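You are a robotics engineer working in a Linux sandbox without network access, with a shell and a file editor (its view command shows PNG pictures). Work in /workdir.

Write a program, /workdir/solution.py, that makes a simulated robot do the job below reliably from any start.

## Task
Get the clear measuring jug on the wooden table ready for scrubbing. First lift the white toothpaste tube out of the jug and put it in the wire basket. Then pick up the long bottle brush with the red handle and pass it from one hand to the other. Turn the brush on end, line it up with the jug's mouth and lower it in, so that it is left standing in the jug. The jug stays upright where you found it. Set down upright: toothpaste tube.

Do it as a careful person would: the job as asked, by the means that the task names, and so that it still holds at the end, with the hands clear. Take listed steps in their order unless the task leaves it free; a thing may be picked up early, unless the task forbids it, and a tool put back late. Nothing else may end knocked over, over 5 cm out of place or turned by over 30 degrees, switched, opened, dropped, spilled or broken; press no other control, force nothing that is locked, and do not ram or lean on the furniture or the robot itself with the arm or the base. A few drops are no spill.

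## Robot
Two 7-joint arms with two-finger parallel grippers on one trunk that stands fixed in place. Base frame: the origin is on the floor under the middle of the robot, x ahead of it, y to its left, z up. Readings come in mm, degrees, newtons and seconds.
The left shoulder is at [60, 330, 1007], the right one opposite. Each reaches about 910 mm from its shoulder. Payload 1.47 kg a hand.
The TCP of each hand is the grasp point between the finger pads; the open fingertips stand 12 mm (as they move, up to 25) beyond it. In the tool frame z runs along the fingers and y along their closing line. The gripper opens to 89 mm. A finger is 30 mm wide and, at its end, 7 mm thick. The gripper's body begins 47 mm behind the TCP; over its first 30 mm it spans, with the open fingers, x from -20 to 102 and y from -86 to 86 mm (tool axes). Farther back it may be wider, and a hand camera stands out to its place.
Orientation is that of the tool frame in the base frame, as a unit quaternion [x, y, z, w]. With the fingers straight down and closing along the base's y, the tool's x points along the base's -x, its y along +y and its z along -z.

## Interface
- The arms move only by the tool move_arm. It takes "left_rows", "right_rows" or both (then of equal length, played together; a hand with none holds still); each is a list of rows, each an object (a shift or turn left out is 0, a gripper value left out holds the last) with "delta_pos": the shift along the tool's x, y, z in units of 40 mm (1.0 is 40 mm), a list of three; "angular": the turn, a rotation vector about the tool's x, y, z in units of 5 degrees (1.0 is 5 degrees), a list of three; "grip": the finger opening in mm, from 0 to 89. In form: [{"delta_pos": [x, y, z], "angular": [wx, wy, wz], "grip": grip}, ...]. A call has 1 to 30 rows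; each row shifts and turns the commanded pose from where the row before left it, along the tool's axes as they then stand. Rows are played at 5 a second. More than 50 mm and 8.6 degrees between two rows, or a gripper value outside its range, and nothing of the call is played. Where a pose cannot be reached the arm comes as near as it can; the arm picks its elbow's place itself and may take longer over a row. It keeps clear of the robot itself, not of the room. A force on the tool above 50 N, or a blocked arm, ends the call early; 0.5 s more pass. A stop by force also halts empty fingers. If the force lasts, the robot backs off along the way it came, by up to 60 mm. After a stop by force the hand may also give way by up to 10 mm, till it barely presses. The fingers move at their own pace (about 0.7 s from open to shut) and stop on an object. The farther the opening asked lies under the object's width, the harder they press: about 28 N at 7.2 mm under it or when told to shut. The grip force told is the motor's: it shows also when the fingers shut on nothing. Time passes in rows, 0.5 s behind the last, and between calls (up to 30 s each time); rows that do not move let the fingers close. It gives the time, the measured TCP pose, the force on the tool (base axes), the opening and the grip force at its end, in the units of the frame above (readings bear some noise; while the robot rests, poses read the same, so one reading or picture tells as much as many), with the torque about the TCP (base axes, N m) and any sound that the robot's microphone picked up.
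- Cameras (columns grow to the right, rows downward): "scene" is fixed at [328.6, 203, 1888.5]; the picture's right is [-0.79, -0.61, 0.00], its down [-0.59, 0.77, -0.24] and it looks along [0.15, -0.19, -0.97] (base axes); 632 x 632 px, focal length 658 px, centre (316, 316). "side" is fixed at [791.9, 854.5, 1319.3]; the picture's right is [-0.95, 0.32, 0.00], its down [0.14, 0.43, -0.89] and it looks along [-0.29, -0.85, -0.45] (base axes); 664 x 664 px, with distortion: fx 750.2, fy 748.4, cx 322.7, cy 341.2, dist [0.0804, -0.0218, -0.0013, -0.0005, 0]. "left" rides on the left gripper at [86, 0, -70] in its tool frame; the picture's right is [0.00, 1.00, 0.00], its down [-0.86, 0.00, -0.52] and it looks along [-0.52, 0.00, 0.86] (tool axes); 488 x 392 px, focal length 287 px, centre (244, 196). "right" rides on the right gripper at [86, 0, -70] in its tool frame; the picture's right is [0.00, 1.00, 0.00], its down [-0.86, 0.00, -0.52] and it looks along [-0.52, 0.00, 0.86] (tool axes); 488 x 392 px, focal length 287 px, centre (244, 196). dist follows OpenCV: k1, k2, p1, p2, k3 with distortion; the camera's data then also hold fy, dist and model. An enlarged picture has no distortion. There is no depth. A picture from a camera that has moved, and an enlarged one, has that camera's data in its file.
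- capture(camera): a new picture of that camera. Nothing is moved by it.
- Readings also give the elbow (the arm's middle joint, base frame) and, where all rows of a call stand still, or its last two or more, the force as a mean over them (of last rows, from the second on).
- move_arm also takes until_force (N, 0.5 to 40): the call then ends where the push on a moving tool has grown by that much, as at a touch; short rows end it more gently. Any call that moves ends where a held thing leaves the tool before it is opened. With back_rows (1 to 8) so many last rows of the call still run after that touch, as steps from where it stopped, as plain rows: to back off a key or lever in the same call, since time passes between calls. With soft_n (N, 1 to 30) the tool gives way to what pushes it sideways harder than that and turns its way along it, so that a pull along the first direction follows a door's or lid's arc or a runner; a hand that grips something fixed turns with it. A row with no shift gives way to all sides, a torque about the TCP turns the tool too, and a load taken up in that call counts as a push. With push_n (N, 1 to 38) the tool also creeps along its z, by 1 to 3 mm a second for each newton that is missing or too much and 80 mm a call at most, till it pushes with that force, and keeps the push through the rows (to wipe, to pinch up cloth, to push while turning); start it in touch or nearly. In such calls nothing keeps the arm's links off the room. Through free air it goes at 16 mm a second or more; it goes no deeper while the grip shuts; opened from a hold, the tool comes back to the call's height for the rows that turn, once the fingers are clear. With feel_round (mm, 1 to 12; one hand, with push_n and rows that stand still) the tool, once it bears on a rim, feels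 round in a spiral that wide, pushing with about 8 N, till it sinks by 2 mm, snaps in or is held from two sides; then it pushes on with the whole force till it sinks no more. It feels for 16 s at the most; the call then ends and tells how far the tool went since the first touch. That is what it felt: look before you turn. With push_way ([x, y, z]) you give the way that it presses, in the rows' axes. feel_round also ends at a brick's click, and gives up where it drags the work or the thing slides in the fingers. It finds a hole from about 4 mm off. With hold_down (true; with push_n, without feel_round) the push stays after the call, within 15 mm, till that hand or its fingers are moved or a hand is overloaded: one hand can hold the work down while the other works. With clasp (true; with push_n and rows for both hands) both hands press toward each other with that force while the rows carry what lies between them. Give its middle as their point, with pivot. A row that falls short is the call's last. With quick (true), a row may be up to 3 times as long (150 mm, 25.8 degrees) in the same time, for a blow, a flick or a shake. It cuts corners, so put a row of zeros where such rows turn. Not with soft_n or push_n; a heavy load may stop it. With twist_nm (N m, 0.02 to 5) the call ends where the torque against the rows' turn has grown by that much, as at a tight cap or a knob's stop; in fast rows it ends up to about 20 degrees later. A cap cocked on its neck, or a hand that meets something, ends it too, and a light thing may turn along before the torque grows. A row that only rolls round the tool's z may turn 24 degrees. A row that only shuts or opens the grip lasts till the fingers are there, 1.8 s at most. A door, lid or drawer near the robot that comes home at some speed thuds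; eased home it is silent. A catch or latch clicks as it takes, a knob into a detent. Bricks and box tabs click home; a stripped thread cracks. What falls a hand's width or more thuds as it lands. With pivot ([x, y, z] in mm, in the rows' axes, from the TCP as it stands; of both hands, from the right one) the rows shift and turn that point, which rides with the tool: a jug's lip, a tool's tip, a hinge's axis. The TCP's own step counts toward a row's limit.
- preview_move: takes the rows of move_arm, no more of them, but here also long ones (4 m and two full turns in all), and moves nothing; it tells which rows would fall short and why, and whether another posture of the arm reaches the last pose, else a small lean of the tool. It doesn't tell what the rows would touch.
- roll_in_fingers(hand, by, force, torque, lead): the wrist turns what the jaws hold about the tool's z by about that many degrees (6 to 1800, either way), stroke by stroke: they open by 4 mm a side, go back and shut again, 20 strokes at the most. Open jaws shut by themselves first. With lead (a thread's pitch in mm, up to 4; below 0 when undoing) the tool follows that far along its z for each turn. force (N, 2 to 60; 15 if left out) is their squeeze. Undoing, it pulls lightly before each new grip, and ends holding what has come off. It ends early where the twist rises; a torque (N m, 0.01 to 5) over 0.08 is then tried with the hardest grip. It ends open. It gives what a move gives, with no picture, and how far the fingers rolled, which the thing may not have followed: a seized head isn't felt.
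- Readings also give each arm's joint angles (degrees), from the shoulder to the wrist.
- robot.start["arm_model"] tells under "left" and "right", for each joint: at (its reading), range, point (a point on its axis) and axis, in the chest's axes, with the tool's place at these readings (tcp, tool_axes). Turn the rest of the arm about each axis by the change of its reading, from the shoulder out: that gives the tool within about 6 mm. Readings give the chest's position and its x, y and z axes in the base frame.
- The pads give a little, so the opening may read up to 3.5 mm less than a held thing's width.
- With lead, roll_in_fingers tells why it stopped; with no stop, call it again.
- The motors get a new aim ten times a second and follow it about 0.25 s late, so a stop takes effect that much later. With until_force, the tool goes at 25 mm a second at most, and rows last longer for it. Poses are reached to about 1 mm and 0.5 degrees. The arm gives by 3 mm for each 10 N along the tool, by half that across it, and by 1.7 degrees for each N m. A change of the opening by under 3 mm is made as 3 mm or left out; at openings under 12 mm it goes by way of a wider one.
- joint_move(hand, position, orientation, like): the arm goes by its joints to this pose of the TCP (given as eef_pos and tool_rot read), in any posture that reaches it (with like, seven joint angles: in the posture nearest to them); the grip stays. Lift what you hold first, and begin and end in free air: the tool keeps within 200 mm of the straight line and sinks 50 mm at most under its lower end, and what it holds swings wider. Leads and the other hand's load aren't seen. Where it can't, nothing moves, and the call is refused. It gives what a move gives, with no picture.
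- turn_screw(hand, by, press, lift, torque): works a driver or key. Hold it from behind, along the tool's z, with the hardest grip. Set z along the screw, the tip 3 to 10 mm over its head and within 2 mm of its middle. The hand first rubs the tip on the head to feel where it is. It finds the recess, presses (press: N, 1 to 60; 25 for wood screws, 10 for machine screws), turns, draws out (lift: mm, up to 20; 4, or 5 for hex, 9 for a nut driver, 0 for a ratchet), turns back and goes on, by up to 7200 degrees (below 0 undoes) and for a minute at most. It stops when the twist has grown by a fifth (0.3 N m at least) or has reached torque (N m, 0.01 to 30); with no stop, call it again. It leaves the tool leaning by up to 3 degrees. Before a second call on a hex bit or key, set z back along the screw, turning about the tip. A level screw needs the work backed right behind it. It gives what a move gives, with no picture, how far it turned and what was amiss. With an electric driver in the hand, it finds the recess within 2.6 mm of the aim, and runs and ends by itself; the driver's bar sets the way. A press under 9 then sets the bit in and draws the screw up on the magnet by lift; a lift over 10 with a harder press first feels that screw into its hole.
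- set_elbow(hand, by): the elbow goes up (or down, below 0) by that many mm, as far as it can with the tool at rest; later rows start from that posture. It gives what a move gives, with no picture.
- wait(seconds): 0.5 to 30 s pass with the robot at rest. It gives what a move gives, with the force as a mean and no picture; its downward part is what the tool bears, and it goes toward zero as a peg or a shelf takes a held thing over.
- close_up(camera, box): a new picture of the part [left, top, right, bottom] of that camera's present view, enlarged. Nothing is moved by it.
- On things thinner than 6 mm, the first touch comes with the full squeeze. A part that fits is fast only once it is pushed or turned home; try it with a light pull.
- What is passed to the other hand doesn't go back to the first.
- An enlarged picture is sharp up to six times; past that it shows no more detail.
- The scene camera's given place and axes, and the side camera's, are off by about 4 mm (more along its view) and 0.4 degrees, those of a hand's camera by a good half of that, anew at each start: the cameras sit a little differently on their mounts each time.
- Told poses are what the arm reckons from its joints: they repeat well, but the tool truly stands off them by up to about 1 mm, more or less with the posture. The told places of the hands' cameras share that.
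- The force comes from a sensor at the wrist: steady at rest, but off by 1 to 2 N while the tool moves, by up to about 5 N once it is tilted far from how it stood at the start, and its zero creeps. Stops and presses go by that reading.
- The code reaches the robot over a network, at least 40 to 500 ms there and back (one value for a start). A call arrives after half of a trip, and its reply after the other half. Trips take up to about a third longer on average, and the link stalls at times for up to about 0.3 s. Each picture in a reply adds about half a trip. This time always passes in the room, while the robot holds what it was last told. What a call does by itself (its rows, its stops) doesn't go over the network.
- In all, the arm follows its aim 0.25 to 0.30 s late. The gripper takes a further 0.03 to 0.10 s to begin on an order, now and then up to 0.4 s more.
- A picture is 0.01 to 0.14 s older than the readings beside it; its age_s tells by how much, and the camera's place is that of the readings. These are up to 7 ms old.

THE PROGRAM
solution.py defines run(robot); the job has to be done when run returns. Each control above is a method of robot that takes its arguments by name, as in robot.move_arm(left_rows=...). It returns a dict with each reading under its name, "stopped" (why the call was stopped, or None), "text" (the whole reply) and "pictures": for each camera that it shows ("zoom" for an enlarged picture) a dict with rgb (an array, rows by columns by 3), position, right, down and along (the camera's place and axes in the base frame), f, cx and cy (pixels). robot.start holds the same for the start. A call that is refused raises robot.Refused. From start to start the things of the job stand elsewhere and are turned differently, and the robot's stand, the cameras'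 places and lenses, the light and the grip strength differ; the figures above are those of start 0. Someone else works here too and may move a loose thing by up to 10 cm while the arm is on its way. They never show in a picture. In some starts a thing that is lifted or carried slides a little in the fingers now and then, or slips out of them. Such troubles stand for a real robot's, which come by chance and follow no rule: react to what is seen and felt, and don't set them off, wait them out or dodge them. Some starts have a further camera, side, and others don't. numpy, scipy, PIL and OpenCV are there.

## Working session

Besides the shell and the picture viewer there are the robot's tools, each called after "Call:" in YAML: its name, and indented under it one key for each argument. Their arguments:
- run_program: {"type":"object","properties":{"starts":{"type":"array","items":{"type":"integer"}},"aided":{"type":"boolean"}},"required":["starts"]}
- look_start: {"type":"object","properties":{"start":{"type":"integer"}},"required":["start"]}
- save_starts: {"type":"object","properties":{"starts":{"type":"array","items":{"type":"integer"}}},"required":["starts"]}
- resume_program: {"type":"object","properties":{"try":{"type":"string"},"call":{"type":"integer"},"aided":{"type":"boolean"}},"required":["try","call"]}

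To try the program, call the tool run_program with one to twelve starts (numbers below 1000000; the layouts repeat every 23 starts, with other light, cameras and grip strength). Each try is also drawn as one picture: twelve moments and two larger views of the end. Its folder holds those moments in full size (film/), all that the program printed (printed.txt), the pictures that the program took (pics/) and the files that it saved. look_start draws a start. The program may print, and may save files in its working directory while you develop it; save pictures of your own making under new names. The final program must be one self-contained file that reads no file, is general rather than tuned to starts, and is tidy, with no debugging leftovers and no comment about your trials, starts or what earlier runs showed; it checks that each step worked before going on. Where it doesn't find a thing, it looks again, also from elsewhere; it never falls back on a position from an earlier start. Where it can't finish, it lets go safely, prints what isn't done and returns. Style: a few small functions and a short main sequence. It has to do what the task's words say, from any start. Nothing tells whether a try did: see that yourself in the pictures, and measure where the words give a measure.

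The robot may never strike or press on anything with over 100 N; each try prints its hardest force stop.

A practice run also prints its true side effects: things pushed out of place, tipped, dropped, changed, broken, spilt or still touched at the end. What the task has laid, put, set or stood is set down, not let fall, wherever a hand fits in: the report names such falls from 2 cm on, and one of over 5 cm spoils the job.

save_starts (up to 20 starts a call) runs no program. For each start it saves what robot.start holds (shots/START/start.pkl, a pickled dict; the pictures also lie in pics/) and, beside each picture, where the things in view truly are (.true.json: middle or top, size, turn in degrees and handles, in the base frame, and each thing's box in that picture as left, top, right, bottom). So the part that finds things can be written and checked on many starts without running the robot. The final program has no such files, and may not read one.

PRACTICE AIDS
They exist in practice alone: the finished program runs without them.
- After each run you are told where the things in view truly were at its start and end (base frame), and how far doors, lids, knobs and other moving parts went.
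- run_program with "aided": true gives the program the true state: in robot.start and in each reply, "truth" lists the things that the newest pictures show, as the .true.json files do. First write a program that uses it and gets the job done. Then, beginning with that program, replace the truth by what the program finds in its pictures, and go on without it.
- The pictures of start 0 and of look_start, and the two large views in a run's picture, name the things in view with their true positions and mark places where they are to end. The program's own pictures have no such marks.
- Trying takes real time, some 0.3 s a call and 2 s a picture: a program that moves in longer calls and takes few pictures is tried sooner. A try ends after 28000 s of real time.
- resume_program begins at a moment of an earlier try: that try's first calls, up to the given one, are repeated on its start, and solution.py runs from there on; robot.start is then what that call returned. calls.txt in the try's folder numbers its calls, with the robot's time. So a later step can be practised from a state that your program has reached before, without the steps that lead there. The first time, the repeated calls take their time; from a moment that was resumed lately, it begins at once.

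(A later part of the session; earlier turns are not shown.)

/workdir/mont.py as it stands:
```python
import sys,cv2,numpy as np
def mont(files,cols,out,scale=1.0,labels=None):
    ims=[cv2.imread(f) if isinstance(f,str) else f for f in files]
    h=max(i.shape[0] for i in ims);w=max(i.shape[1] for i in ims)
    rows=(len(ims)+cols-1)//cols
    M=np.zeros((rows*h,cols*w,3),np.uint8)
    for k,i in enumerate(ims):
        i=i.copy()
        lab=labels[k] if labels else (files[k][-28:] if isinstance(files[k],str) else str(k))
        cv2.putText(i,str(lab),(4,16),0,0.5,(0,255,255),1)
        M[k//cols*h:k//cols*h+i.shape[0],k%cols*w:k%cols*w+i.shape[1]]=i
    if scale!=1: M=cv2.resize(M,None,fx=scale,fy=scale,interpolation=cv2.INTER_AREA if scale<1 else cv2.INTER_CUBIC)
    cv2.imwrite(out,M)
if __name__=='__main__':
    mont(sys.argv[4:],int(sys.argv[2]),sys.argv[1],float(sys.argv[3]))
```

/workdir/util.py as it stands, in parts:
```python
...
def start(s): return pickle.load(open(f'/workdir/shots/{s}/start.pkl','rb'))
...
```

View /workdir/v/a.png

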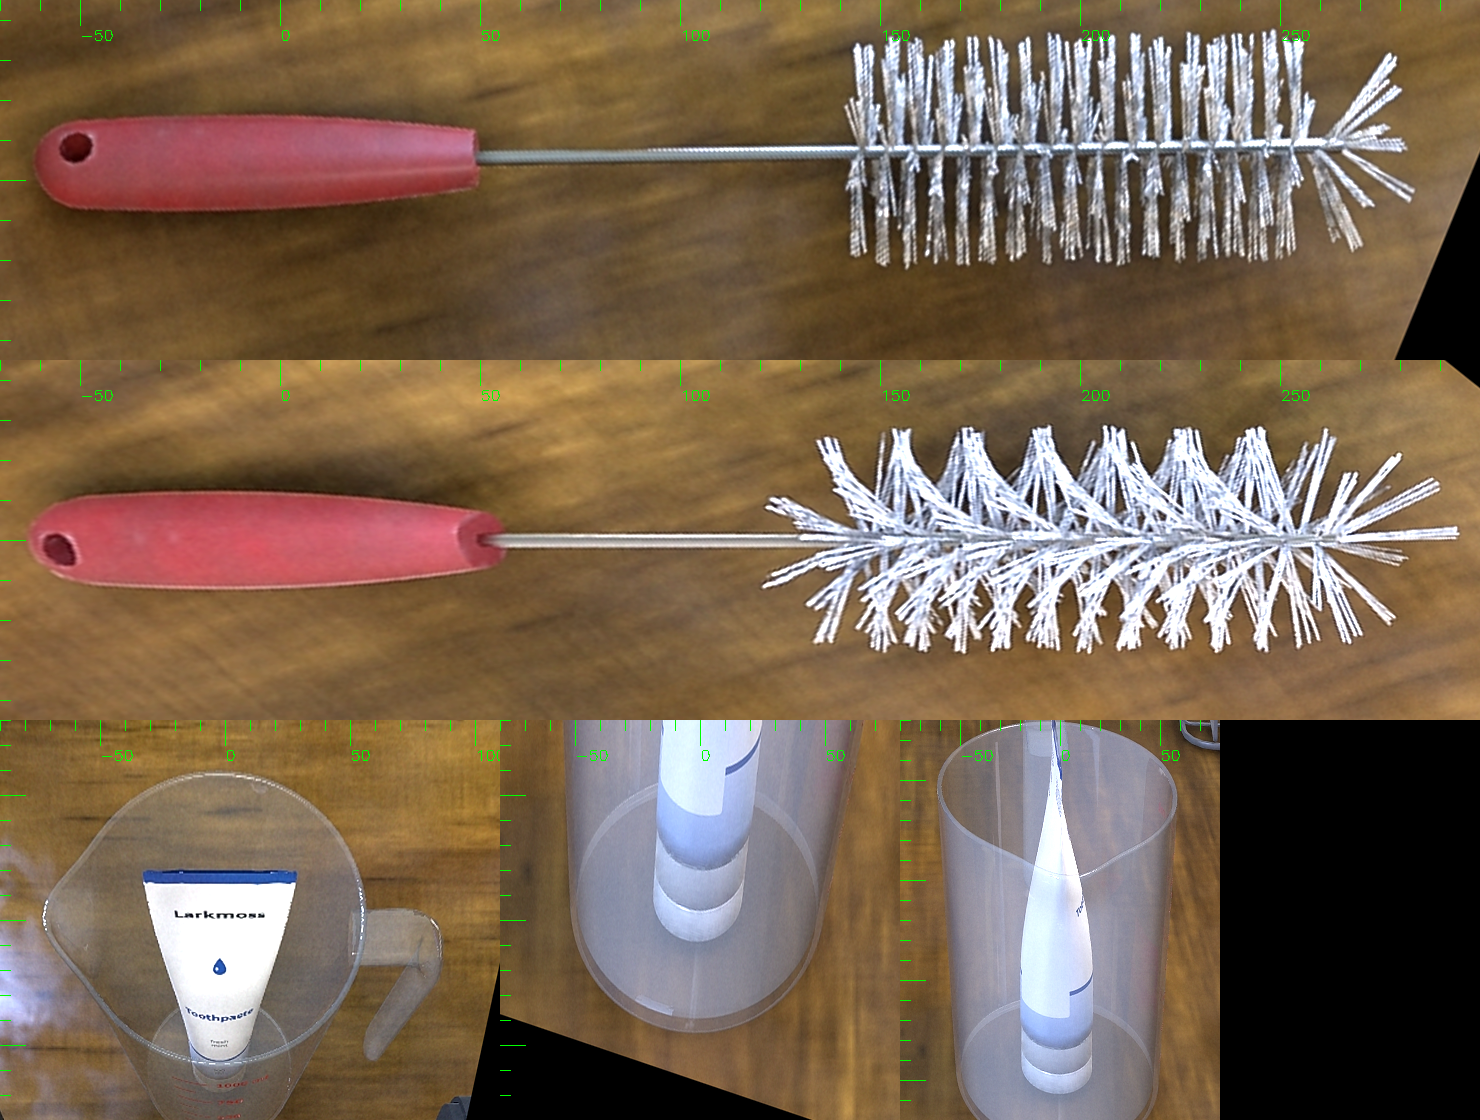

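```bash
cd /workdir; cat > dev/core.py <<'E'
import cv2
import numpy as np
from scipy.optimize import least_squares
from scipy.spatial.transform import Rotation

UP = np.array([0.0, 0.0, 1.0])
TABLE = 750.0
OUTBOARD = 120.0


class Trouble(Exception):
    """A step did not work."""


def unit(v):
    return v / np.linalg.norm(v, axis=-1, keepdims=True)


def heading(yaw):
    return np.array([np.cos(np.radians(yaw)), np.sin(np.radians(yaw)), 0.0])


def yaw_of(v):
    return np.degrees(np.arctan2(v[1], v[0]))


def at(p, z):
    return np.array([p[0], p[1], z], float)


def turn(axis, degrees):
    return Rotation.from_rotvec(np.radians(degrees) * unit(np.asarray(axis, float))).as_matrix()


def frame(z, x):
    """Tool axes with the fingers along z and the camera on the side of x."""
    z = unit(z)
    x = unit(x - (x @ z) * z)
    return np.column_stack([x, np.cross(z, x), z])


def aim(yaw, pitch):
    """Tool axes pointing along yaw, pitch degrees below level, with the camera on top."""
    ahead, c, s = heading(yaw), np.cos(np.radians(pitch)), np.sin(np.radians(pitch))
    return frame(c * ahead - s * UP, s * ahead + c * UP)


class Arm:
    def __init__(self, robot, side, readings):
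        self.robot, self.side, self.readings = robot, side, readings
        model = robot.start["arm_model"][side]
        chest = np.array(robot.start["chest position"])
        self.home, self.limits = np.array(model["at"]), np.array(model["range"])
        self.points, self.axes = np.array(model["point"]) + chest, unit(np.array(model["axis"]))
        self.tool = np.array(model["tcp"]) + chest, Rotation.from_matrix(np.transpose(model["tool_axes"])).as_matrix()
        self.shoulder = self.points[0]
        self.outward = np.sign(self.shoulder[1])

    def read(self, name):
        return np.array(self.readings[f"{self.side}_{name}"], float)

    def pose(self):
        return self.read("eef_pos"), Rotation.from_quat(self.read("tool_rot")).as_matrix()

    def call(self, control, **args):
        reply = getattr(self.robot, control)(**args)
        self.readings.update(reply)
        if DEBUG:
            print(control, self.side, 't', reply['time_s'], self.read('eef_pos'), 'F', self.read('ft_force'), 'op', self.read('opening'), self.read('finger_force'), 'q', self.read('joint angles').round().astype(int), 'out %.0f' % self.forward(self.read('joint angles'))[2], reply['stopped'] or '',
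                  [l for l in reply['text'].split('\n') if ': [' not in l and not l.startswith(('time_s', 'left_', 'right_', 'stopped'))])
        return reply["stopped"]

    def forward(self, q):
        """Tool position, tool axes and how far the elbow and forearm stand out beside the shoulder."""
        R, t, joints = np.eye(3), np.zeros(3), []
        steps = Rotation.from_rotvec(self.axes * np.radians(q - self.home)[:, None]).as_matrix()
        for point, axis, step in zip(self.points, self.axes, steps):
            joints.append((R @ point + t, R @ axis))
            R, t = R @ step, R @ (point - step @ point) + t
        (elbow, hinge), (wrist, _) = joints[3], joints[4]
        side = (elbow - self.shoulder)[1] * self.outward + 90 * abs(hinge[1]) + 50
        return R @ self.tool[0] + t, R @ self.tool[1], side

    def posture(self, p, R, near=None):
        """Joint angles for a pose, elbow up and tucked in; None where it is out of reach."""
        near = self.read("joint angles") if near is None else near
        low, high = self.limits[:, 0] + 8, self.limits[:, 1] - 8
        low[3] = 35

        def misfit(q):
            tcp, axes, side = self.forward(q)
            tilt = Rotation.from_matrix(axes @ R.T).as_rotvec()
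            wide = max(0.0, side - OUTBOARD) if self.side == "right" else 0.0
            return np.r_[tcp - p, 250 * tilt, 0.1 * wide, 0.03 * q[2], 0.01 * q[4], 0.01 * (q - near)]

        swing = -self.outward * yaw_of(p - 200 * R[:, 2] - self.shoulder)
        seeds = [near] + [[swing, 0, 0, 100, 0, 50, roll] for roll in (-120, 0, 120)]
        fits = [least_squares(misfit, np.clip(s, low, high), bounds=(low, high), max_nfev=40, ftol=1e-4) for s in seeds]
        best = min(fits, key=lambda fit: fit.cost)
        return best.x if np.linalg.norm(best.fun[:6]) < 2 else None

    def swing(self, p, R):
        """Free-air move by the joints."""
        q = self.posture(p, R)
        if q is None:
            raise Trouble(f"the {self.side} hand cannot reach {np.round(p)}")
        if DEBUG: print('   want', q.round())
        return self.call("joint_move", hand=self.side, position=p.tolist(),
                         orientation=Rotation.from_matrix(R).as_quat().tolist(), like=q.tolist())

    def line(self, p, R=None, step=30.0, **guards):
        """Straight move, step mm to a row."""
        p0, R0 = self.pose()
        spin = np.zeros(3) if R is None else Rotation.from_matrix(R0.T @ R).as_rotvec()
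        n = int(max(np.linalg.norm(p - p0) / step, np.degrees(np.linalg.norm(spin)) / 6)) + 1
        rows = [{"delta_pos": (Rotation.from_rotvec(-spin * i / n).apply(R0.T @ (p - p0)) / n / 40).tolist(),
                 "angular": (np.degrees(spin) / n / 5).tolist()} for i in range(n)]
        for i in range(0, n, 30):
            stopped = self.call("move_arm", **{f"{self.side}_rows": rows[i:i + 30]}, **guards)
            if stopped:
                return stopped

    def grip(self, width):
        self.call("move_arm", **{f"{self.side}_rows": [{"grip": float(width)}]})
        return float(self.read("opening"))

DEBUG = True
np.set_printoptions(precision=1, suppress=True, linewidth=250)
E
cat > fake.py <<'E'
import pickle,numpy as np
class Fake:
    class Refused(Exception): pass
    def __init__(s,n=0): s.start=pickle.load(open(f'/workdir/shots/{n}/start.pkl','rb'))
E
cat > t4.py <<'E'
exec(open('dev/core.py').read())
from fake import *
import time
rb=Fake(0);rd=dict(rb.start);L,Rr=Arm(rb,'left',rd),Arm(rb,'right',rd)
def show(a,name,p,R,near=None):
    t=time.time();q=a.posture(np.array(p,float),R,near)
    print(name,p,None if q is None else (q.round(),round(a.forward(q)[2])),round(time.time()-t,2));return q
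q=show(Rr,'survey',[550,-100,1250],aim(25,60))
for xy in [(730,185),(780,97),(780,-13),(680,-5)]:
  for pitch in (30,40):
    q1=show(Rr,'tube%d'%pitch,[*xy,908],aim(0,pitch),q);show(Rr,'   up',[*xy,1080],aim(0,pitch),q1)
for xy in [(506,-288),(583,-437),(573,-114),(650,-402),(535,-164)]:
    y=yaw_of(at(xy,0)-Rr.shoulder)
    q2=show(Rr,'basket',[*xy,1080],aim(y,35),q);show(Rr,'   down',[*xy,908],aim(y,35),q2)
for by in (0,-30,-45,90,135,180):
    d=heading(by);H=np.array([520,80,1080.]);n=np.cross(UP,d);n*=np.sign(n@heading(45))
    print('brush yaw',by)
    show(Rr,' take',H,frame(n-0.2*UP,-d),q)
    for s in (1,-1): show(L,' give',H+50*d,frame(-n-1.0*UP,s*d))
show(L,'down',[600,200,780],frame(-UP,heading(0)))
for xy in [(730,185),(780,97),(780,-13),(680,-5)]:
    y=yaw_of(at(xy,0)-Rr.shoulder)
    q1=show(Rr,'above',[*xy,1230],aim(y,0),q);show(Rr,'   in',[*xy,1060],aim(y,0),q1)
E
python3 t4.py
```

```text
survey [550, -100, 1250] (array([23., -6.,  2., 88.,  0., 68., -0.]), 121) 0.05
tube30 [730, 185, 908] (array([ 49.,  64., -11.,  49., -58.,  36.,  87.]), -94) 0.13
   up [730, 185, 1080] (array([ 57.,  62., -38.,  35., -13.,  45.,  56.]), -104) 0.13
tube40 [730, 185, 908] (array([ 47.,  68.,  -9.,  39., -39.,  42.,  68.]), -92) 0.13
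   up [730, 185, 1080] None 0.08
tube30 [780, 97, 908] (array([ 41.,  58., -12.,  59., -64.,  26.,  90.]), -49) 0.11
   up [780, 97, 1080] (array([ 38.,  49.,  -4.,  51., -50.,  38.,  65.]), -31) 0.12
tube40 [780, 97, 908] (array([ 40.,  60., -10.,  54., -40.,  31.,  66.]), -47) 0.11
   up [780, 97, 1080] None 0.1
tube30 [780, -13, 908] (array([ 30.,  45.,  -7.,  79., -89.,  19., 107.]), 15) 0.1
   up [780, -13, 1080] (array([ 28.,  33.,  -2.,  77., -60.,  25.,  72.]), 38) 0.09
tube40 [780, -13, 908] (array([ 34.,  46., -13.,  79., -50.,  16.,  72.]), 4) 0.11
   up [780, -13, 1080] (array([ 29.,  35.,  -3.,  70., -36.,  34.,  50.]), 29) 0.09
tube30 [680, -5, 908] (array([ 43.,  45.,   3.,  88.,  83., -39., -56.]), -57) 0.11
   up [680, -5, 1080] (array([  37.,   39.,   12.,   61.,  114.,  -49., -104.]), -34) 0.07
tube40 [680, -5, 908] (array([ 34.,  30.,  -6., 100., -77.,  21.,  98.]), 25) 0.1
   up [680, -5, 1080] (array([ 33.,  17.,  -1.,  95., -48.,  32.,  66.]), 53) 0.07
basket [506, -288, 1080] (array([ -3., -36.,  13., 156.,  30.,   4., -23.]), 121) 0.06
   down [506, -288, 908] (array([-13.,  -2.,  18., 168.,  -1., -41.,   1.]), 133) 0.09
basket [583, -437, 1080] (array([-17., -16.,   8., 143.,  17.,  -2., -13.]), 121) 0.06
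   down [583, -437, 908] (array([ 24.,  13., -40., 150., -13., -37.,  15.]), 124) 0.08
basket [573, -114, 1080] (array([ 13., -12.,  13., 138.,  20.,  -2., -17.]), 122) 0.05
   down [573, -114, 908] (array([ 20.,  13.,   3., 146.,   1., -34.,  -1.]), 90) 0.07
basket [650, -402, 1080] (array([-36.,  -5.,  32., 131.,  22.,  -1., -18.]), 128) 0.07
   down [650, -402, 908] (array([ 15.,  20., -27., 138., -15., -32.,  18.]), 123) 0.06
basket [535, -164, 1080] (array([  6., -23.,  19., 146.,  40.,   1., -32.]), 122) 0.06
   down [535, -164, 908] (array([ 15.,   6.,   4., 157.,   1., -38.,  -1.]), 109) 0.07
brush yaw 0
 take [ 520.   80. 1080.] (array([ 19.,  37.,  -3.,  85., -90., -71., -31.]), 68) 0.06
 give [ 570.   80. 1080.] (array([ 17.,   8.,  -7., 100.,  49.,  71.,  -6.]), 118) 0.06
 give [ 570.   80. 1080.] (array([ 129.,  -75.,  -71.,  100.,  -45.,   69., -127.]), 238) 0.09
brush yaw -30
 take [ 520.   80. 1080.] (array([ 24.,  14.,   1., 126., -49., -48., -61.]), 80) 0.06
 give [ 563.3   55.  1080. ] (array([ 14.,  27.,  -4.,  71.,  44.,  98., -20.]), 98) 0.07
 give [ 563.3   55.  1080. ] (array([ 156.,  -87.,  -56.,   70.,  -55.,  104., -147.]), 175) 0.12
brush yaw -45
 take [ 520.   80. 1080.] (array([ 38.,   9.,   0., 135., -10., -43., -84.]), 60) 0.06
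 give [ 555.4   44.6 1080. ] (array([ 14.,  39.,  -2.,  51.,  41., 112., -24.]), 85) 0.08
 give [ 555.4   44.6 1080. ] (array([ 167.,  -80.,  -59.,   50.,  -52.,  117., -163.]), 113) 0.09
brush yaw 90
 take [ 520.   80. 1080.] (array([ 63.,  31.,   4.,  96.,  83., -66.,  36.]), -91) 0.07
 give [ 520.  130. 1080.] None 0.07
 give [ 520.  130. 1080.] None 0.07
brush yaw 135
 take [ 520.   80. 1080.] (array([ 34.,   9.,   4., 135.,  -9., -43.,  95.]), 62) 0.07
 give [ 484.6  115.4 1080. ] (array([ 158., -101.,  -36.,   80.,  -60.,  125., -144.]), 205) 0.12
 give [ 484.6  115.4 1080. ] (array([ 14.,  17.,  -7.,  83.,  38., 108., -36.]), 113) 0.1
brush yaw 180
 take [ 520.   80. 1080.] (array([ 22.,  10.,   2., 113.,  93.,  64., -31.]), 92) 0.07
 give [ 470.   80. 1080.] (array([  85.,  -27.,  -60.,  124.,   22.,   52., -167.]), 237) 0.1
 give [ 470.   80. 1080.] (array([ 23., -11.,  -8., 121.,  47.,  65.,  -4.]), 146) 0.06
down [600, 200, 780] (array([ 24.,  31., -12., 108.,   9.,  42.,   7.]), 66) 0.1
above [730, 185, 1230] (array([ 37.,  46.,   0.,  60.,   0., -16.,  -1.]), -29) 0.08
   in [730, 185, 1060] (array([ 37.,  57.,   0.,  68.,  -0., -36.,  -0.]), -46) 0.1
above [780, 97, 1230] (array([ 31.,  44.,   0.,  64.,   0., -17.,  -0.]), 5) 0.08
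   in [780, 97, 1060] (array([ 31.,  55.,   0.,  72.,  -0., -37.,  -0.]), -11) 0.1
above [780, -13, 1230] (array([ 24.,  31.,   0.,  84.,   0., -25.,  -0.]), 53) 0.07
   in [780, -13, 1060] (array([ 24.,  45.,   0.,  90.,  -0., -46.,  -0.]), 34) 0.09
above [680, -5, 1230] (array([ 27.,  15.,   1., 109.,   0., -33.,  -0.]), 72) 0.06
   in [680, -5, 1060] (array([ 28.,  32.,   0., 115.,  -0., -57.,  -0.]), 37) 0.09
```

```bash
cd /workdir; cat > dev/e3.py <<'E'

def run(robot):
    rd = dict(robot.start)
    L, Rr = Arm(robot, 'left', rd), Arm(robot, 'right', rd)
    T = {}
    def note(r):
        for t in r.get('truth') or []: T[t['name']] = t
    note(robot.start)
    def look(*cams, show=()):
        for c in cams: note(robot.capture(camera=c))
        for n in show: print('   TRUE', {k: v for k, v in T[n].items() if k not in ('box', 'size')})
    Rr.swing(np.array([540, -110, 1250.]), aim(25, 60))
    L.swing(np.array([430, 330, 1200.]), frame(-UP, heading(180)))
    look('right', 'left', 'scene')
    tube = np.array(T['toothpaste tube']['centre'])
    R = aim(0, 35); G = at(tube, 908)
    Rr.swing(G - 110 * R[:, 2] + 20 * UP, R); Rr.grip(72)
    look('right', show=['toothpaste tube'])
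    if np.linalg.norm(np.array(T['toothpaste tube']['centre']) - tube) > 3:
        print('MOVED'); tube = np.array(T['toothpaste tube']['centre']); G = at(tube, 908)
    Rr.line(G - 30 * R[:, 2] + 20 * UP, R)
    Rr.line(G, R, step=12)
    Rr.grip(50)
    R = aim(yaw_of(G - Rr.shoulder) * 0.7, 35)
    Rr.line(at(G, 1080), R, step=20)
    look('right', 'scene', show=['toothpaste tube'])
    K = np.array(T['basket']['top']); y = yaw_of(K - Rr.shoulder); K = K + 20 * heading(y)
    R = aim(y, 35)
    Rr.swing(at(K, 1080), R)
    look('right', 'scene', show=['toothpaste tube', 'basket'])
    K2 = np.array(T['basket']['top']) + 20 * heading(y)
    if np.linalg.norm(K2 - K) > 3:
        print('MOVED'); K = K2; Rr.line(at(K, 1080), R)
    Rr.line(at(K, 935), R, step=25)
    Rr.line(at(K, 895), R, step=3, until_force=2)
    Rr.call('wait', seconds=0.5)
    Rr.grip(75)
    p = Rr.pose()[0]
    Rr.line(p - 50 * R[:, 2] + 40 * UP, R, step=15)
    look('right', show=['toothpaste tube'])
    Rr.line(at(p, 1080), R)
    Rr.swing(np.array([450, -200, 1150.]), aim(20, 30))
    look('left', 'scene', show=['bottle brush'])
    def brush():
        b = T['bottle brush']; h = np.array(b['handles'][0]); d = heading(b['yaw'])
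        return at(h + 20 * d, 775), d
    G, d = brush()
    qs = [(L.posture(G, frame(-UP, s * d)), s) for s in (1, -1)]
    s = min((x for x in qs if x[0] is not None), key=lambda x: abs(x[0][6]))[1]
    R = frame(-UP, s * d)
    L.swing(at(G, 1000), R); L.grip(55)
    L.line(at(G, 900), R)
    look('left', show=['bottle brush'])
    G2, d = brush()
    if np.linalg.norm(G2 - G) > 3:
        print('MOVED'); G = G2; R = frame(-UP, s * d); L.line(at(G, 900), R)
    L.line(at(G, 800), R, step=25)
    L.line(G, R, step=8)
    L.grip(0)
    L.line(at(G, 1030), R, step=25)
    look('left', 'scene', show=['bottle brush'])
    d = heading(90); H = np.array([520, 90, 1030.])
    RL = frame(-UP - 0.45 * heading(0), s * d)
    L.swing(H - 11 * RL[:, 2], RL)
    RR = frame(heading(15), -d)
    Rr.swing(H - 52 * d - 110 * RR[:, 2], RR); Rr.grip(60)
    look('left', 'right', 'scene', 'side', show=['bottle brush'])
    b = T['bottle brush']; h = np.array(b['handles'][0]); d = unit(np.array(b['centre']) - h)
    print('dir', d * 100)
    G = h - 32 * d
    n = unit(np.cross(d, UP)); RR = frame(n * np.cos(np.radians(15)) + d * np.sin(np.radians(15)), -d)
    Rr.line(G - 40 * RR[:, 2], RR); Rr.line(G, RR, step=12)
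    Rr.grip(0)
    look('right', 'side', show=['bottle brush'])
    L.grip(60)
    p, RL = L.pose(); L.line(p - 90 * RL[:, 2], step=20)
    L.swing(np.array([480, 380, 1200.]), aim(-40, 40))
    look('left', 'right', 'scene', show=['bottle brush', 'measuring jug'])
    Rr.line(at(G, 1230))
    J = np.array(T['measuring jug']['centre']); J = J - 15 * heading(T['measuring jug']['yaw'])
    y = yaw_of(J - Rr.shoulder); R = aim(y, 15)
    Rr.swing(at(J - 120 * heading(y), 1235), R)
    Rr.line(at(J, 1235), R)
    L.swing(at(J + 300 * heading(y + 90), 1050), aim(y - 90, -10))
    look('left', 'right', 'scene', 'side', show=['bottle brush', 'measuring jug'])
    J2 = np.array(T['measuring jug']['centre']) - 15 * heading(T['measuring jug']['yaw'])
    if np.linalg.norm(J2 - J) > 3:
        print('MOVED'); J = J2; Rr.line(at(J, 1235), R)
    Rr.line(at(J, 1100), R, step=15)
    Rr.line(at(J, 1030), R, step=3, until_force=1.5)
    Rr.call('wait', seconds=0.5)
    look('left', 'side', show=['bottle brush', 'measuring jug'])
    Rr.grip(70)
    Rr.call('wait', seconds=1)
    look('left', 'side', show=['bottle brush', 'measuring jug'])
    Rr.line(Rr.pose()[0] - 100 * R[:, 2], R, step=15)
    Rr.call('wait', seconds=1)
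    look('left', 'side', show=['bottle brush', 'measuring jug', 'toothpaste tube'])
E
cat dev/core.py dev/e3.py > solution.py
```

```text
(no output)
```

Call:
run_program:
  starts: [0]
  aided: true

```text
start 0: the program crashed; ended at 46 s after 39 calls; force stops 0; side effects: none; picture: runs/005_start0/film.png
truly, at the start (base frame, mm): toothpaste tube middle [730.0, 131.0, 836.0], turned -90.0 degrees; basket top [506.0, -288.0, 755.0], turned 84.0 degrees; bottle brush middle [576.0, 270.0, 782.0], turned 105.0 degrees; measuring jug middle [730.0, 116.0, 822.0], turned -90.0 degrees; wire basket middle [506.0, -288.0, 825.0], turned 84.0 degrees
truly, at the end (base frame, mm): toothpaste tube middle [524.0, -287.0, 837.0], turned -85.0 degrees; basket top [506.0, -288.0, 755.0], turned 84.0 degrees; bottle brush middle [602.0, 261.0, 780.0], turned 113.0 degrees; measuring jug middle [730.0, 116.0, 822.0], turned -90.0 degrees; wire basket middle [506.0, -288.0, 825.0], turned 84.0 degrees
truly, parts that move: navy bottle lid turns from 0 (shut) to 150 (open) degrees: -0 at the start, -0 to -0 on the way, -0 at the end; cream bottle lid turns from 0 (shut) to 150 (open) degrees: -0 at the start, -0 to -0 on the way, -0 at the end; yellow bottle lid turns from 0 (shut) to 150 (open) degrees: -0 at the start, -0 to -0 on the way, -0 at the end; navy bottle lid turns from 0 (shut) to 150 (open) degrees: -0 at the start, -0 to -0 on the way, -0 at the end; navy bottle lid turns from 0 (shut) to 150 (open) degrees: -0 at the start, -0 to -0 on the way, -0 at the end
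 F [0.2 0.  0.1] op 88.8 0.0 q [ 21  16  -6  91   2  73 -61] out 95  []
move_arm left t 35.4 [ 597.8  179.8 1000. ] F [-0.1 -0.1  0.4] op 54.8 0.0 q [ 21  16  -6  91   2  73 -61] out 95  []
move_arm left t 36.8 [597.5 179.8 899.7] F [ 0.  -0.1  0.1] op 54.8 0.0 q [ 20  20  -5 102   2  58 -61] out 89  []
   TRUE {'name': 'bottle brush', 'centre': [576.0, 270.0, 782.0], 'yaw': 105.0, 'tilt': 0, 'foot_top_z': [750.0, 815.0], 'handles': [[603.0, 161.0, 763.0]]}
move_arm left t 38.3 [598.  181.3 800.5] F [-0.1 -0.2  0.5] op 54.8 0.1 q [ 19  29  -4 107   3  44 -61] out 78  []
move_arm left t 39.7 [598.  179.9 774.5] F [-0.2  0.   0.3] op 54.8 0.1 q [ 19  32  -4 107   3  41 -62] out 75  []
move_arm left t 40.9 [597.7 179.6 775. ] F [0.  0.2 0.7] op 24.1 28.0 q [ 19  32  -4 107   3  41 -62] out 75  []
move_arm left t 43.7 [ 597.2  179.8 1029.1] F [0.  0.1 0.1] op 0.0 20.6 q [ 18  16  -3  86   1  78 -60] out 98 stopped in row 11 (left hand): the held thing left the tool; the commanded pose is now the measured one ['heard: thud']
   TRUE {'name': 'bottle brush', 'centre': [602.0, 261.0, 780.0], 'yaw': 113.0, 'tilt': 36, 'foot_top_z': [734.0, 826.0], 'handles': [[633.0, 152.0, 764.0]]}
   want [ 22.  32.   1.  60.   9. 110. -66.]
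joint_move left t 45.6 [ 524.2   89.4 1040.7] F [ 0.2 -0.2  0.2] op 0.0 21.0 q [ 20  32   4  61   8 110 -65] out 60  []
   want [ 62.  20.   8. 145.  54. -83.  76.]
Traceback (most recent call last):
  File "solution.py", line 194, in run
    Rr.swing(H - 52 * d - 110 * RR[:, 2], RR); Rr.grip(60)
    ~~~~~~~~^^^^^^^^^^^^^^^^^^^^^^^^^^^^^^^^^
  File "solution.py", line 108, in swing
    return self.call("joint_move", hand=self.side, position=p.tolist(),
           ~~~~~~~~~^^^^^^^^^^^^^^^^^^^^^^^^^^^^^^^^^^^^^^^^^^^^^^^^^^^
  File "solution.py", line 66, in call
    reply = getattr(self.robot, control)(**args)
Refused: it found no way there; nothing moved
```

```bash
cd /workdir/runs/005_start0; cut -c1-230 printed.txt | head -42; ls pics | grep png | tr '\n' ' '
```

```text
   want [13. -9. 10. 91.  3. 67. -2.]
joint_move right t 3.6 [ 539.8 -109.8 1250.1] F [0.6 0.6 0.6] op 88.8 0.0 q [13 -8 10 91  2 68 -2] out 122  []
   want [  51.  -21.  -37.   94.  -13.  103. -167.]
joint_move left t 5.1 [ 430.4  330.2 1200.1] F [-0.1 -0.3  0.1] op 88.8 0.1 q [  52  -21  -38   93  -13  103 -167] out 207  []
   want [ 49.  32.  -5.  86. -65.  38.  92.]
joint_move right t 8.1 [640.4 130.9 991.2] F [0.  0.6 0.5] op 88.8 0.2 q [ 48  32  -4  85 -66  38  91] out -34  []
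move_arm right t 9.1 [640.1 131.  990.9] F [0.1 0.4 0.5] op 71.9 0.0 q [ 48  32  -4  85 -66  38  91] out -34  []
   TRUE {'name': 'toothpaste tube', 'centre': [730.0, 131.0, 836.0], 'yaw': -90.0, 'tilt': 0, 'foot_top_z': [754.0, 919.0]}
move_arm right t 10.6 [704.8 130.9 945.2] F [0.  0.2 0.4] op 71.9 0.1 q [ 44  46  -4  72 -63  34  88] out -49  []
move_arm right t 12.0 [730.1 131.4 908.4] F [-0.2  0.7  0.8] op 71.9 0.0 q [ 42  53  -5  65 -64  32  88] out -56  []
move_arm right t 13.7 [730.4 130.9 908.4] F [0.  0.8 0.7] op 55.1 16.4 q [ 42  53  -5  65 -64  32  88] out -56  []
move_arm right t 16.2 [ 729.3  131.  1079.9] F [ 0.6  0.5 -0.6] op 55.1 16.6 q [ 24  39  16  69 -46  23  42] out 16  []
   TRUE {'name': 'toothpaste tube', 'centre': [729.0, 130.0, 1008.0], 'yaw': -66.0, 'tilt': 0, 'foot_top_z': [926.0, 1091.0]}
   want [ -3. -31.  13. 153.  30.   3. -23.]
joint_move right t 19.0 [ 525.7 -286.2 1080.5] F [ 0.5  0.6 -0.8] op 55.1 16.1 q [ -2 -31  13 153  30   3 -24] out 122  []
   TRUE {'name': 'toothpaste tube', 'centre': [524.0, -287.0, 1009.0], 'yaw': -84.0, 'tilt': 1, 'foot_top_z': [926.0, 1091.0]}
   TRUE {'name': 'basket', 'top': [506.0, -288.0, 755.0], 'yaw': 84.0}
move_arm right t 21.1 [ 526.2 -285.4  934.9] F [ 0.7  0.8 -0.7] op 55.1 16.5 q [ 36  -6 -28 164   7 -33  -7] out 151  []
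move_arm right t 23.9 [ 526.3 -286.6  909.2] F [0.2 0.  1.1] op 55.1 16.4 q [ 36   1 -30 164  -1 -40   1] out 131 stopped in row 11 (right hand): the force on the tool changed by as much as was asked; the commanded pose now lies o
wait right t 24.9 [ 526.3 -286.5  909.2] F [0.2 0.  0.7] op 55.1 16.5 q [ 36   1 -30 164  -1 -40   1] out 131  []
move_arm right t 26.2 [ 526.3 -286.5  909.2] F [0.3 0.3 0.5] op 74.9 0.1 q [ 36   1 -30 164  -1 -40   1] out 131  []
move_arm right t 28.0 [ 484.4 -290.4  978.4] F [0.3 0.6 0.5] op 74.9 0.1 q [ 23 -25  -7 169  32 -22 -26] out 173  []
   TRUE {'name': 'toothpaste tube', 'centre': [524.0, -287.0, 837.0], 'yaw': -85.0, 'tilt': 0, 'foot_top_z': [755.0, 920.0]}
move_arm right t 29.5 [ 527.  -287.1 1079.5] F [0.3 0.5 0.9] op 74.9 0.0 q [ -2 -31  13 153  33   2 -25] out 122  []
   want [  1. -52.  18. 154.  46.  19. -35.]
joint_move right t 30.7 [ 450.  -199.7 1149.9] F [0.8 0.6 0.5] op 74.9 0.0 q [  0 -52  19 154  47  19 -36] out 119  []
   TRUE {'name': 'bottle brush', 'centre': [576.0, 270.0, 782.0], 'yaw': 105.0, 'tilt': 0, 'foot_top_z': [750.0, 815.0], 'handles': [[603.0, 161.0, 763.0]]}
   want [ 22.  16.  -8.  91.   2.  73. -61.]
joint_move left t 34.2 [ 597.8  180.  1000. ] F [0.2 0.  0.1] op 88.8 0.0 q [ 21  16  -6  91   2  73 -61] out 95  []
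move_arm left t 35.4 [ 597.8  179.8 1000. ] F [-0.1 -0.1  0.4] op 54.8 0.0 q [ 21  16  -6  91   2  73 -61] out 95  []
move_arm left t 36.8 [597.5 179.8 899.7] F [ 0.  -0.1  0.1] op 54.8 0.0 q [ 20  20  -5 102   2  58 -61] out 89  []
   TRUE {'name': 'bottle brush', 'centre': [576.0, 270.0, 782.0], 'yaw': 105.0, 'tilt': 0, 'foot_top_z': [750.0, 815.0], 'handles': [[603.0, 161.0, 763.0]]}
move_arm left t 38.3 [598.  181.3 800.5] F [-0.1 -0.2  0.5] op 54.8 0.1 q [ 19  29  -4 107   3  44 -61] out 78  []
move_arm left t 39.7 [598.  179.9 774.5] F [-0.2  0.   0.3] op 54.8 0.1 q [ 19  32  -4 107   3  41 -62] out 75  []
move_arm left t 40.9 [597.7 179.6 775. ] F [0.  0.2 0.7] op 24.1 28.0 q [ 19  32  -4 107   3  41 -62] out 75  []
move_arm left t 43.7 [ 597.2  179.8 1029.1] F [0.  0.1 0.1] op 0.0 20.6 q [ 18  16  -3  86   1  78 -60] out 98 stopped in row 11 (left hand): the held thing left the tool; the commanded pose is now the measured one ['heard: thud']
   TRUE {'name': 'bottle brush', 'centre': [602.0, 261.0, 780.0], 'yaw': 113.0, 'tilt': 36, 'foot_top_z': [734.0, 826.0], 'handles': [[633.0, 152.0, 764.0]]}
   want [ 22.  32.   1.  60.   9. 110. -66.]
joint_move left t 45.6 [ 524.2   89.4 1040.7] F [ 0.2 -0.2  0.2] op 0.0 21.0 q [ 20  32   4  61   8 110 -65] out 60  []
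   want [ 62.  20.   8. 145.  54. -83.  76.]
Traceback (most recent call last):
000_left.png 000_right.png 000_scene.png 000_side.png 004_right.png 005_left.png 006_scene.png 009_right.png 016_right.png 017_scene.png 019_right.png 020_scene.png 027_right.png 031_left.png 032_scene.png 037_left.png 043_left.png 044_scene.png 
```

```bash
cd /workdir; sed -n 34,45p runs/005_start0/calls.txt; cat > dev/tools.py <<'E'

def project(cam,P):
    d=np.asarray(P,float)-cam['position'];z=d@cam['along']
    return np.stack([cam['cx']+cam['f']*(d@cam['right'])/z,cam['cy']+cam['f']*(d@cam['down'])/z],-1)
class Dev:
    def __init__(s,robot):
        s.robot=robot;s.T={};s.note(robot.start)
    def note(s,r):
        for t in r.get('truth') or []: s.T[t['name']]=t
        return r
    def look(s,*cams,show=()):
        for c in cams: s.note(s.robot.capture(camera=c))
        s.show(*show)
    def show(s,*names):
        for n in names: print('   TRUE', {k: v for k, v in s.T[n].items() if k not in ('box', 'size')})
    def zoom(s,c,P,rad,show=()):
        cam=s.note(s.robot.capture(camera=c))['pictures'][c]
        u=project(cam,P);d=np.dot(np.array(P)-cam['position'],cam['along']);k=rad*cam['f']/d
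        H,W=cam['rgb'].shape[:2]
        box=[max(0,u[0]-k),max(0,u[1]-k),min(W,u[0]+k),min(H,u[1]+k)]
        s.show(*show)
        return s.note(s.robot.close_up(camera=c,box=[int(b) for b in box]))['pictures']['zoom']
E
cat > dev/e4.py <<'E'

def run(robot):
    print(list(robot.start))
    rd = dict(robot.start)
    if 'arm_model' not in robot.start: print('no model'); return
    L, Rr = Arm(robot, 'left', rd), Arm(robot, 'right', rd)
    D=Dev(robot)
    G,R=L.pose()
    D.zoom('side',G,70,show=['bottle brush'])
    for z in (790,820,860,900,960,1030):
        L.line(at(G,z),R,step=25)
        D.zoom('side',at(G,z-10),70,show=['bottle brush'])
    L.call('wait',seconds=3)
    D.look('left',show=['bottle brush'])
E
cat dev/core.py dev/tools.py dev/e4.py > solution.py
```

```text
34 40.9 s move_arm
35 43.7 s move_arm
36 43.8 s capture
37 43.9 s capture
38 45.6 s joint_move
```

Call:
resume_program:
  try: "runs/005_start0"
  call: 34
  aided: true

```text
start 0: the program ran to its end; ended at 53 s after 22 calls; force stops 0; side effects: none; picture: runs/006_start0/film.png
truly, at the start (base frame, mm): toothpaste tube middle [730.0, 131.0, 836.0], turned -90.0 degrees; basket top [506.0, -288.0, 755.0], turned 84.0 degrees; bottle brush middle [576.0, 270.0, 782.0], turned 105.0 degrees; measuring jug middle [730.0, 116.0, 822.0], turned -90.0 degrees; wire basket middle [506.0, -288.0, 825.0], turned 84.0 degrees
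truly, at the end (base frame, mm): toothpaste tube middle [524.0, -287.0, 837.0], turned -85.0 degrees; basket top [506.0, -288.0, 755.0], turned 84.0 degrees; bottle brush middle [647.0, 285.0, 767.0], turned 86.0 degrees; measuring jug middle [730.0, 116.0, 822.0], turned -90.0 degrees; wire basket middle [506.0, -288.0, 825.0], turned 84.0 degrees; yellow bottle lid middle [994.0, 326.0, 907.0], turned to -0.0 degrees (shut 0.0, open 150.0); cream bottle lid middle [1018.0, 173.0, 882.0], turned to -0.0 degrees (shut 0.0, open 150.0)
truly, parts that move: navy bottle lid turns from 0 (shut) to 150 (open) degrees: -0 at the start, -0 to -0 on the way, -0 at the end; cream bottle lid turns from 0 (shut) to 150 (open) degrees: -0 at the start, -0 to -0 on the way, -0 at the end; navy bottle lid turns from 0 (shut) to 150 (open) degrees: -0 at the start, -0 to -0 on the way, -0 at the end; navy bottle lid turns from 0 (shut) to 150 (open) degrees: -0 at the start, -0 to -0 on the way, -0 at the end; yellow bottle lid turns from 0 (shut) to 150 (open) degrees: -0 at the start, -0 to -0 on the way, -0 at the end
ce', 'left_joint angles', 'left_elbow', 'right_eef_pos', 'right_tool_rot', 'right_ft_force', 'right_mean force', 'right_torque', 'right_opening', 'right_finger_force', 'right_joint angles', 'right_elbow', "left joints allow a turn about the tool's z of", 'chest position', 'chest axes', 'truth', 'pictures', 'arm_model']
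   TRUE {'name': 'bottle brush', 'centre': [576.0, 270.0, 782.0], 'yaw': 106.0, 'tilt': 0, 'foot_top_z': [750.0, 815.0], 'handles': [[603.0, 161.0, 763.0]]}
move_arm left t 41.9 [597.7 179.8 789.7] F [-0.1 -0.2 -0.8] op 24.1 27.6 q [ 19  30  -4 107   3  43 -62] out 77  []
   TRUE {'name': 'bottle brush', 'centre': [576.0, 270.0, 794.0], 'yaw': 105.0, 'tilt': 2, 'foot_top_z': [757.0, 831.0], 'handles': [[603.0, 161.0, 777.0]]}
move_arm left t 43.2 [597.9 179.6 819.6] F [-0.2  0.  -0.5] op 24.1 28.0 q [ 19  27  -4 106   3  47 -61] out 81  []
   TRUE {'name': 'bottle brush', 'centre': [576.0, 270.0, 823.0], 'yaw': 105.0, 'tilt': 2, 'foot_top_z': [786.0, 861.0], 'handles': [[603.0, 161.0, 807.0]]}
move_arm left t 44.4 [598.1 179.7 859.5] F [ 0.1 -0.2 -0.5] op 24.1 28.2 q [ 19  23  -4 104   2  52 -61] out 87  []
   TRUE {'name': 'bottle brush', 'centre': [576.0, 270.0, 863.0], 'yaw': 105.0, 'tilt': 2, 'foot_top_z': [826.0, 901.0], 'handles': [[603.0, 161.0, 847.0]]}
move_arm left t 45.7 [598.1 178.8 900. ] F [ 0.  -0.3 -0.6] op 24.1 27.8 q [ 19  20  -4 102   2  58 -61] out 91  []
   TRUE {'name': 'bottle brush', 'centre': [576.0, 270.0, 904.0], 'yaw': 105.0, 'tilt': 2, 'foot_top_z': [866.0, 942.0], 'handles': [[603.0, 160.0, 888.0]]}
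move_arm left t 47.4 [597.7 180.1 961.1] F [0.2 0.  0.2] op 0.0 20.5 q [ 19  17  -4  96   1  67 -60] out 96 stopped in row 3 (left hand): the held thing left the tool; the commanded pose is now the measured one ['heard: thud']
   TRUE {'name': 'bottle brush', 'centre': [638.0, 285.0, 766.0], 'yaw': 91.0, 'tilt': 166, 'foot_top_z': [700.0, 832.0], 'handles': [[647.0, 171.0, 764.0]]}
move_arm left t 48.8 [ 597.5  180.1 1030.1] F [ 0.3 -0.1  0.2] op 0.0 20.7 q [ 18  16  -3  86   1  78 -60] out 99  []
   TRUE {'name': 'bottle brush', 'centre': [647.0, 285.0, 767.0], 'yaw': 86.0, 'tilt': 143, 'foot_top_z': [700.0, 834.0], 'handles': [[654.0, 172.0, 764.0]]}
wait left t 52.6 [ 597.6  180.  1030.2] F [0.2 0.  0.1] op 0.0 20.5 q [ 18  16  -3  86   1  78 -60] out 99  []
   TRUE {'name': 'bottle brush', 'centre': [647.0, 285.0, 767.0], 'yaw': 86.0, 'tilt': 143, 'foot_top_z': [700.0, 834.0], 'handles': [[654.0, 172.0, 764.0]]}
```

```bash
cd /workdir; python3 mont.py v/a.png 3 0.7 $(ls runs/006_start0/pics/*zoom.png | head -6)
```

```text
(no output)
```

View /workdir/v/a.png

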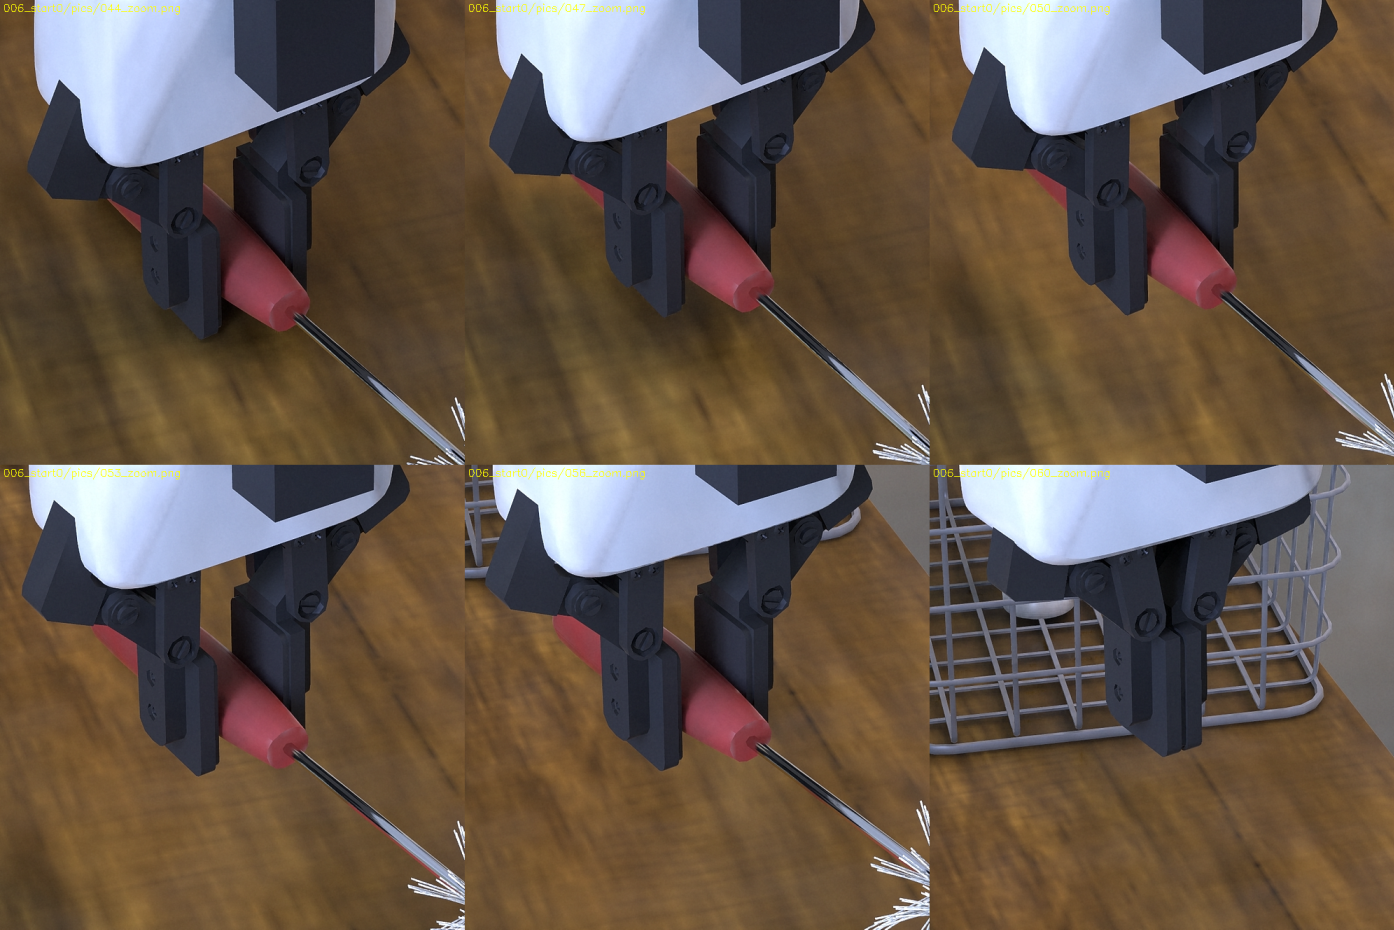

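```bash
cd /workdir; cat > t4.py <<'E'
exec(open('dev/core.py').read())
from fake import *
import time
rb=Fake(0);rd=dict(rb.start);L,Rr=Arm(rb,'left',rd),Arm(rb,'right',rd)
def show(a,name,p,R,near=None):
    t=time.time();q=a.posture(np.array(p,float),R,near)
    print(name,np.round(p),None if q is None else (q.round(),round(a.forward(q)[2])));return q
q=show(Rr,'survey',[550,-100,1250],aim(25,60))
ql=np.array([20,16,-5,90,0,75,0.])
for by,H,tl in ((105,[560,90,1030],10),(115,[570,90,1030],10),(120,[580,100,1020],15),(20,[480,200,1030],30),(0,[480,250,1030],30)):
    d=heading(by);H=np.array(H,float);n=np.cross(UP,d);n*=np.sign(n@heading(60))
    print('brush yaw',by)
    R=frame(n+0.27*d-0.1*UP,-d)
    q1=show(Rr,' pre',H-52*d-90*R[:,2],R,q);show(Rr,' take',H-52*d,R,q1)
    for s in (1,-1): show(L,' give',H+11*UP,frame(-n*np.tan(np.radians(tl))-UP,s*d),ql)
E
python3 t4.py
```

```text
survey [ 550 -100 1250] (array([23., -6.,  2., 88.,  0., 68., -0.]), 121)
brush yaw 105
 pre [ 496.   -5. 1039.] (array([ 41.,  11.,   3., 149.,  15., -66.,  86.]), 42)
 take [ 573.   40. 1030.] (array([ 40.,  24.,   0., 131.,  12., -60.,  86.]), 11)
 give [ 560.   90. 1041.] (array([ 25.,  23.,  -2.,  73.,   7.,  92., 127.]), 67)
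 give [ 560.   90. 1041.] (array([ 22.,  23.,   1.,  73.,   6.,  91., -52.]), 71)
brush yaw 115
 pre [ 523.  -15. 1039.] (array([ 25.,  13.,   3., 146., -13., -64.,  95.]), 76)
 take [ 592.   43. 1030.] (array([ 30.,  26.,   1., 127., -11., -58.,  96.]), 39)
 give [ 570.   90. 1041.] (array([ 24.,  24.,  -3.,  72.,   8.,  91., 136.]), 68)
 give [ 570.   90. 1041.] (array([ 21.,  24.,   1.,  72.,   7.,  91., -43.]), 72)
brush yaw 120
 pre [ 543.   -8. 1029.] (array([ 19.,  19.,   5., 140., -24., -64.,  99.]), 82)
 take [ 606.   55. 1020.] (array([ 26.,  30.,   1., 121., -21., -57., 101.]), 42)
 give [ 580.  100. 1031.] (array([ 21.,  28.,  -3.,  68.,  12.,  94., 138.]), 72)
 give [ 580.  100. 1031.] (array([ 18.,  28.,   1.,  68.,  11.,  94., -41.]), 77)
brush yaw 20
 pre [ 439.   93. 1039.] (array([ 21.,  34.,   0., 108., -80., -75., -53.]), 59)
 take [ 431.  182. 1030.] (array([ 32.,  40.,  -2.,  98., -73., -69., -51.]), 6)
 give [ 480.  200. 1041.] (array([  9., -18.,  -3., 130.,  31.,  58.,  12.]), 149)
 give [ 480.  200. 1041.] (array([  15.,  -19.,   -8.,  130.,   29.,   57., -167.]), 158)
brush yaw 0
 pre [ 405.  164. 1039.] (array([ 38.,  22.,   2., 130., -41., -62., -74.]), 21)
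 take [ 428.  250. 1030.] (array([ 45.,  34.,   1., 112., -37., -55., -72.]), -32)
 give [ 480.  250. 1041.] (array([ -0., -10.,  -4., 120.,  30.,  75., -13.]), 143)
 give [ 480.  250. 1041.] (array([ -3., -10.,  -2., 120.,  31.,  75., 166.]), 141)
```

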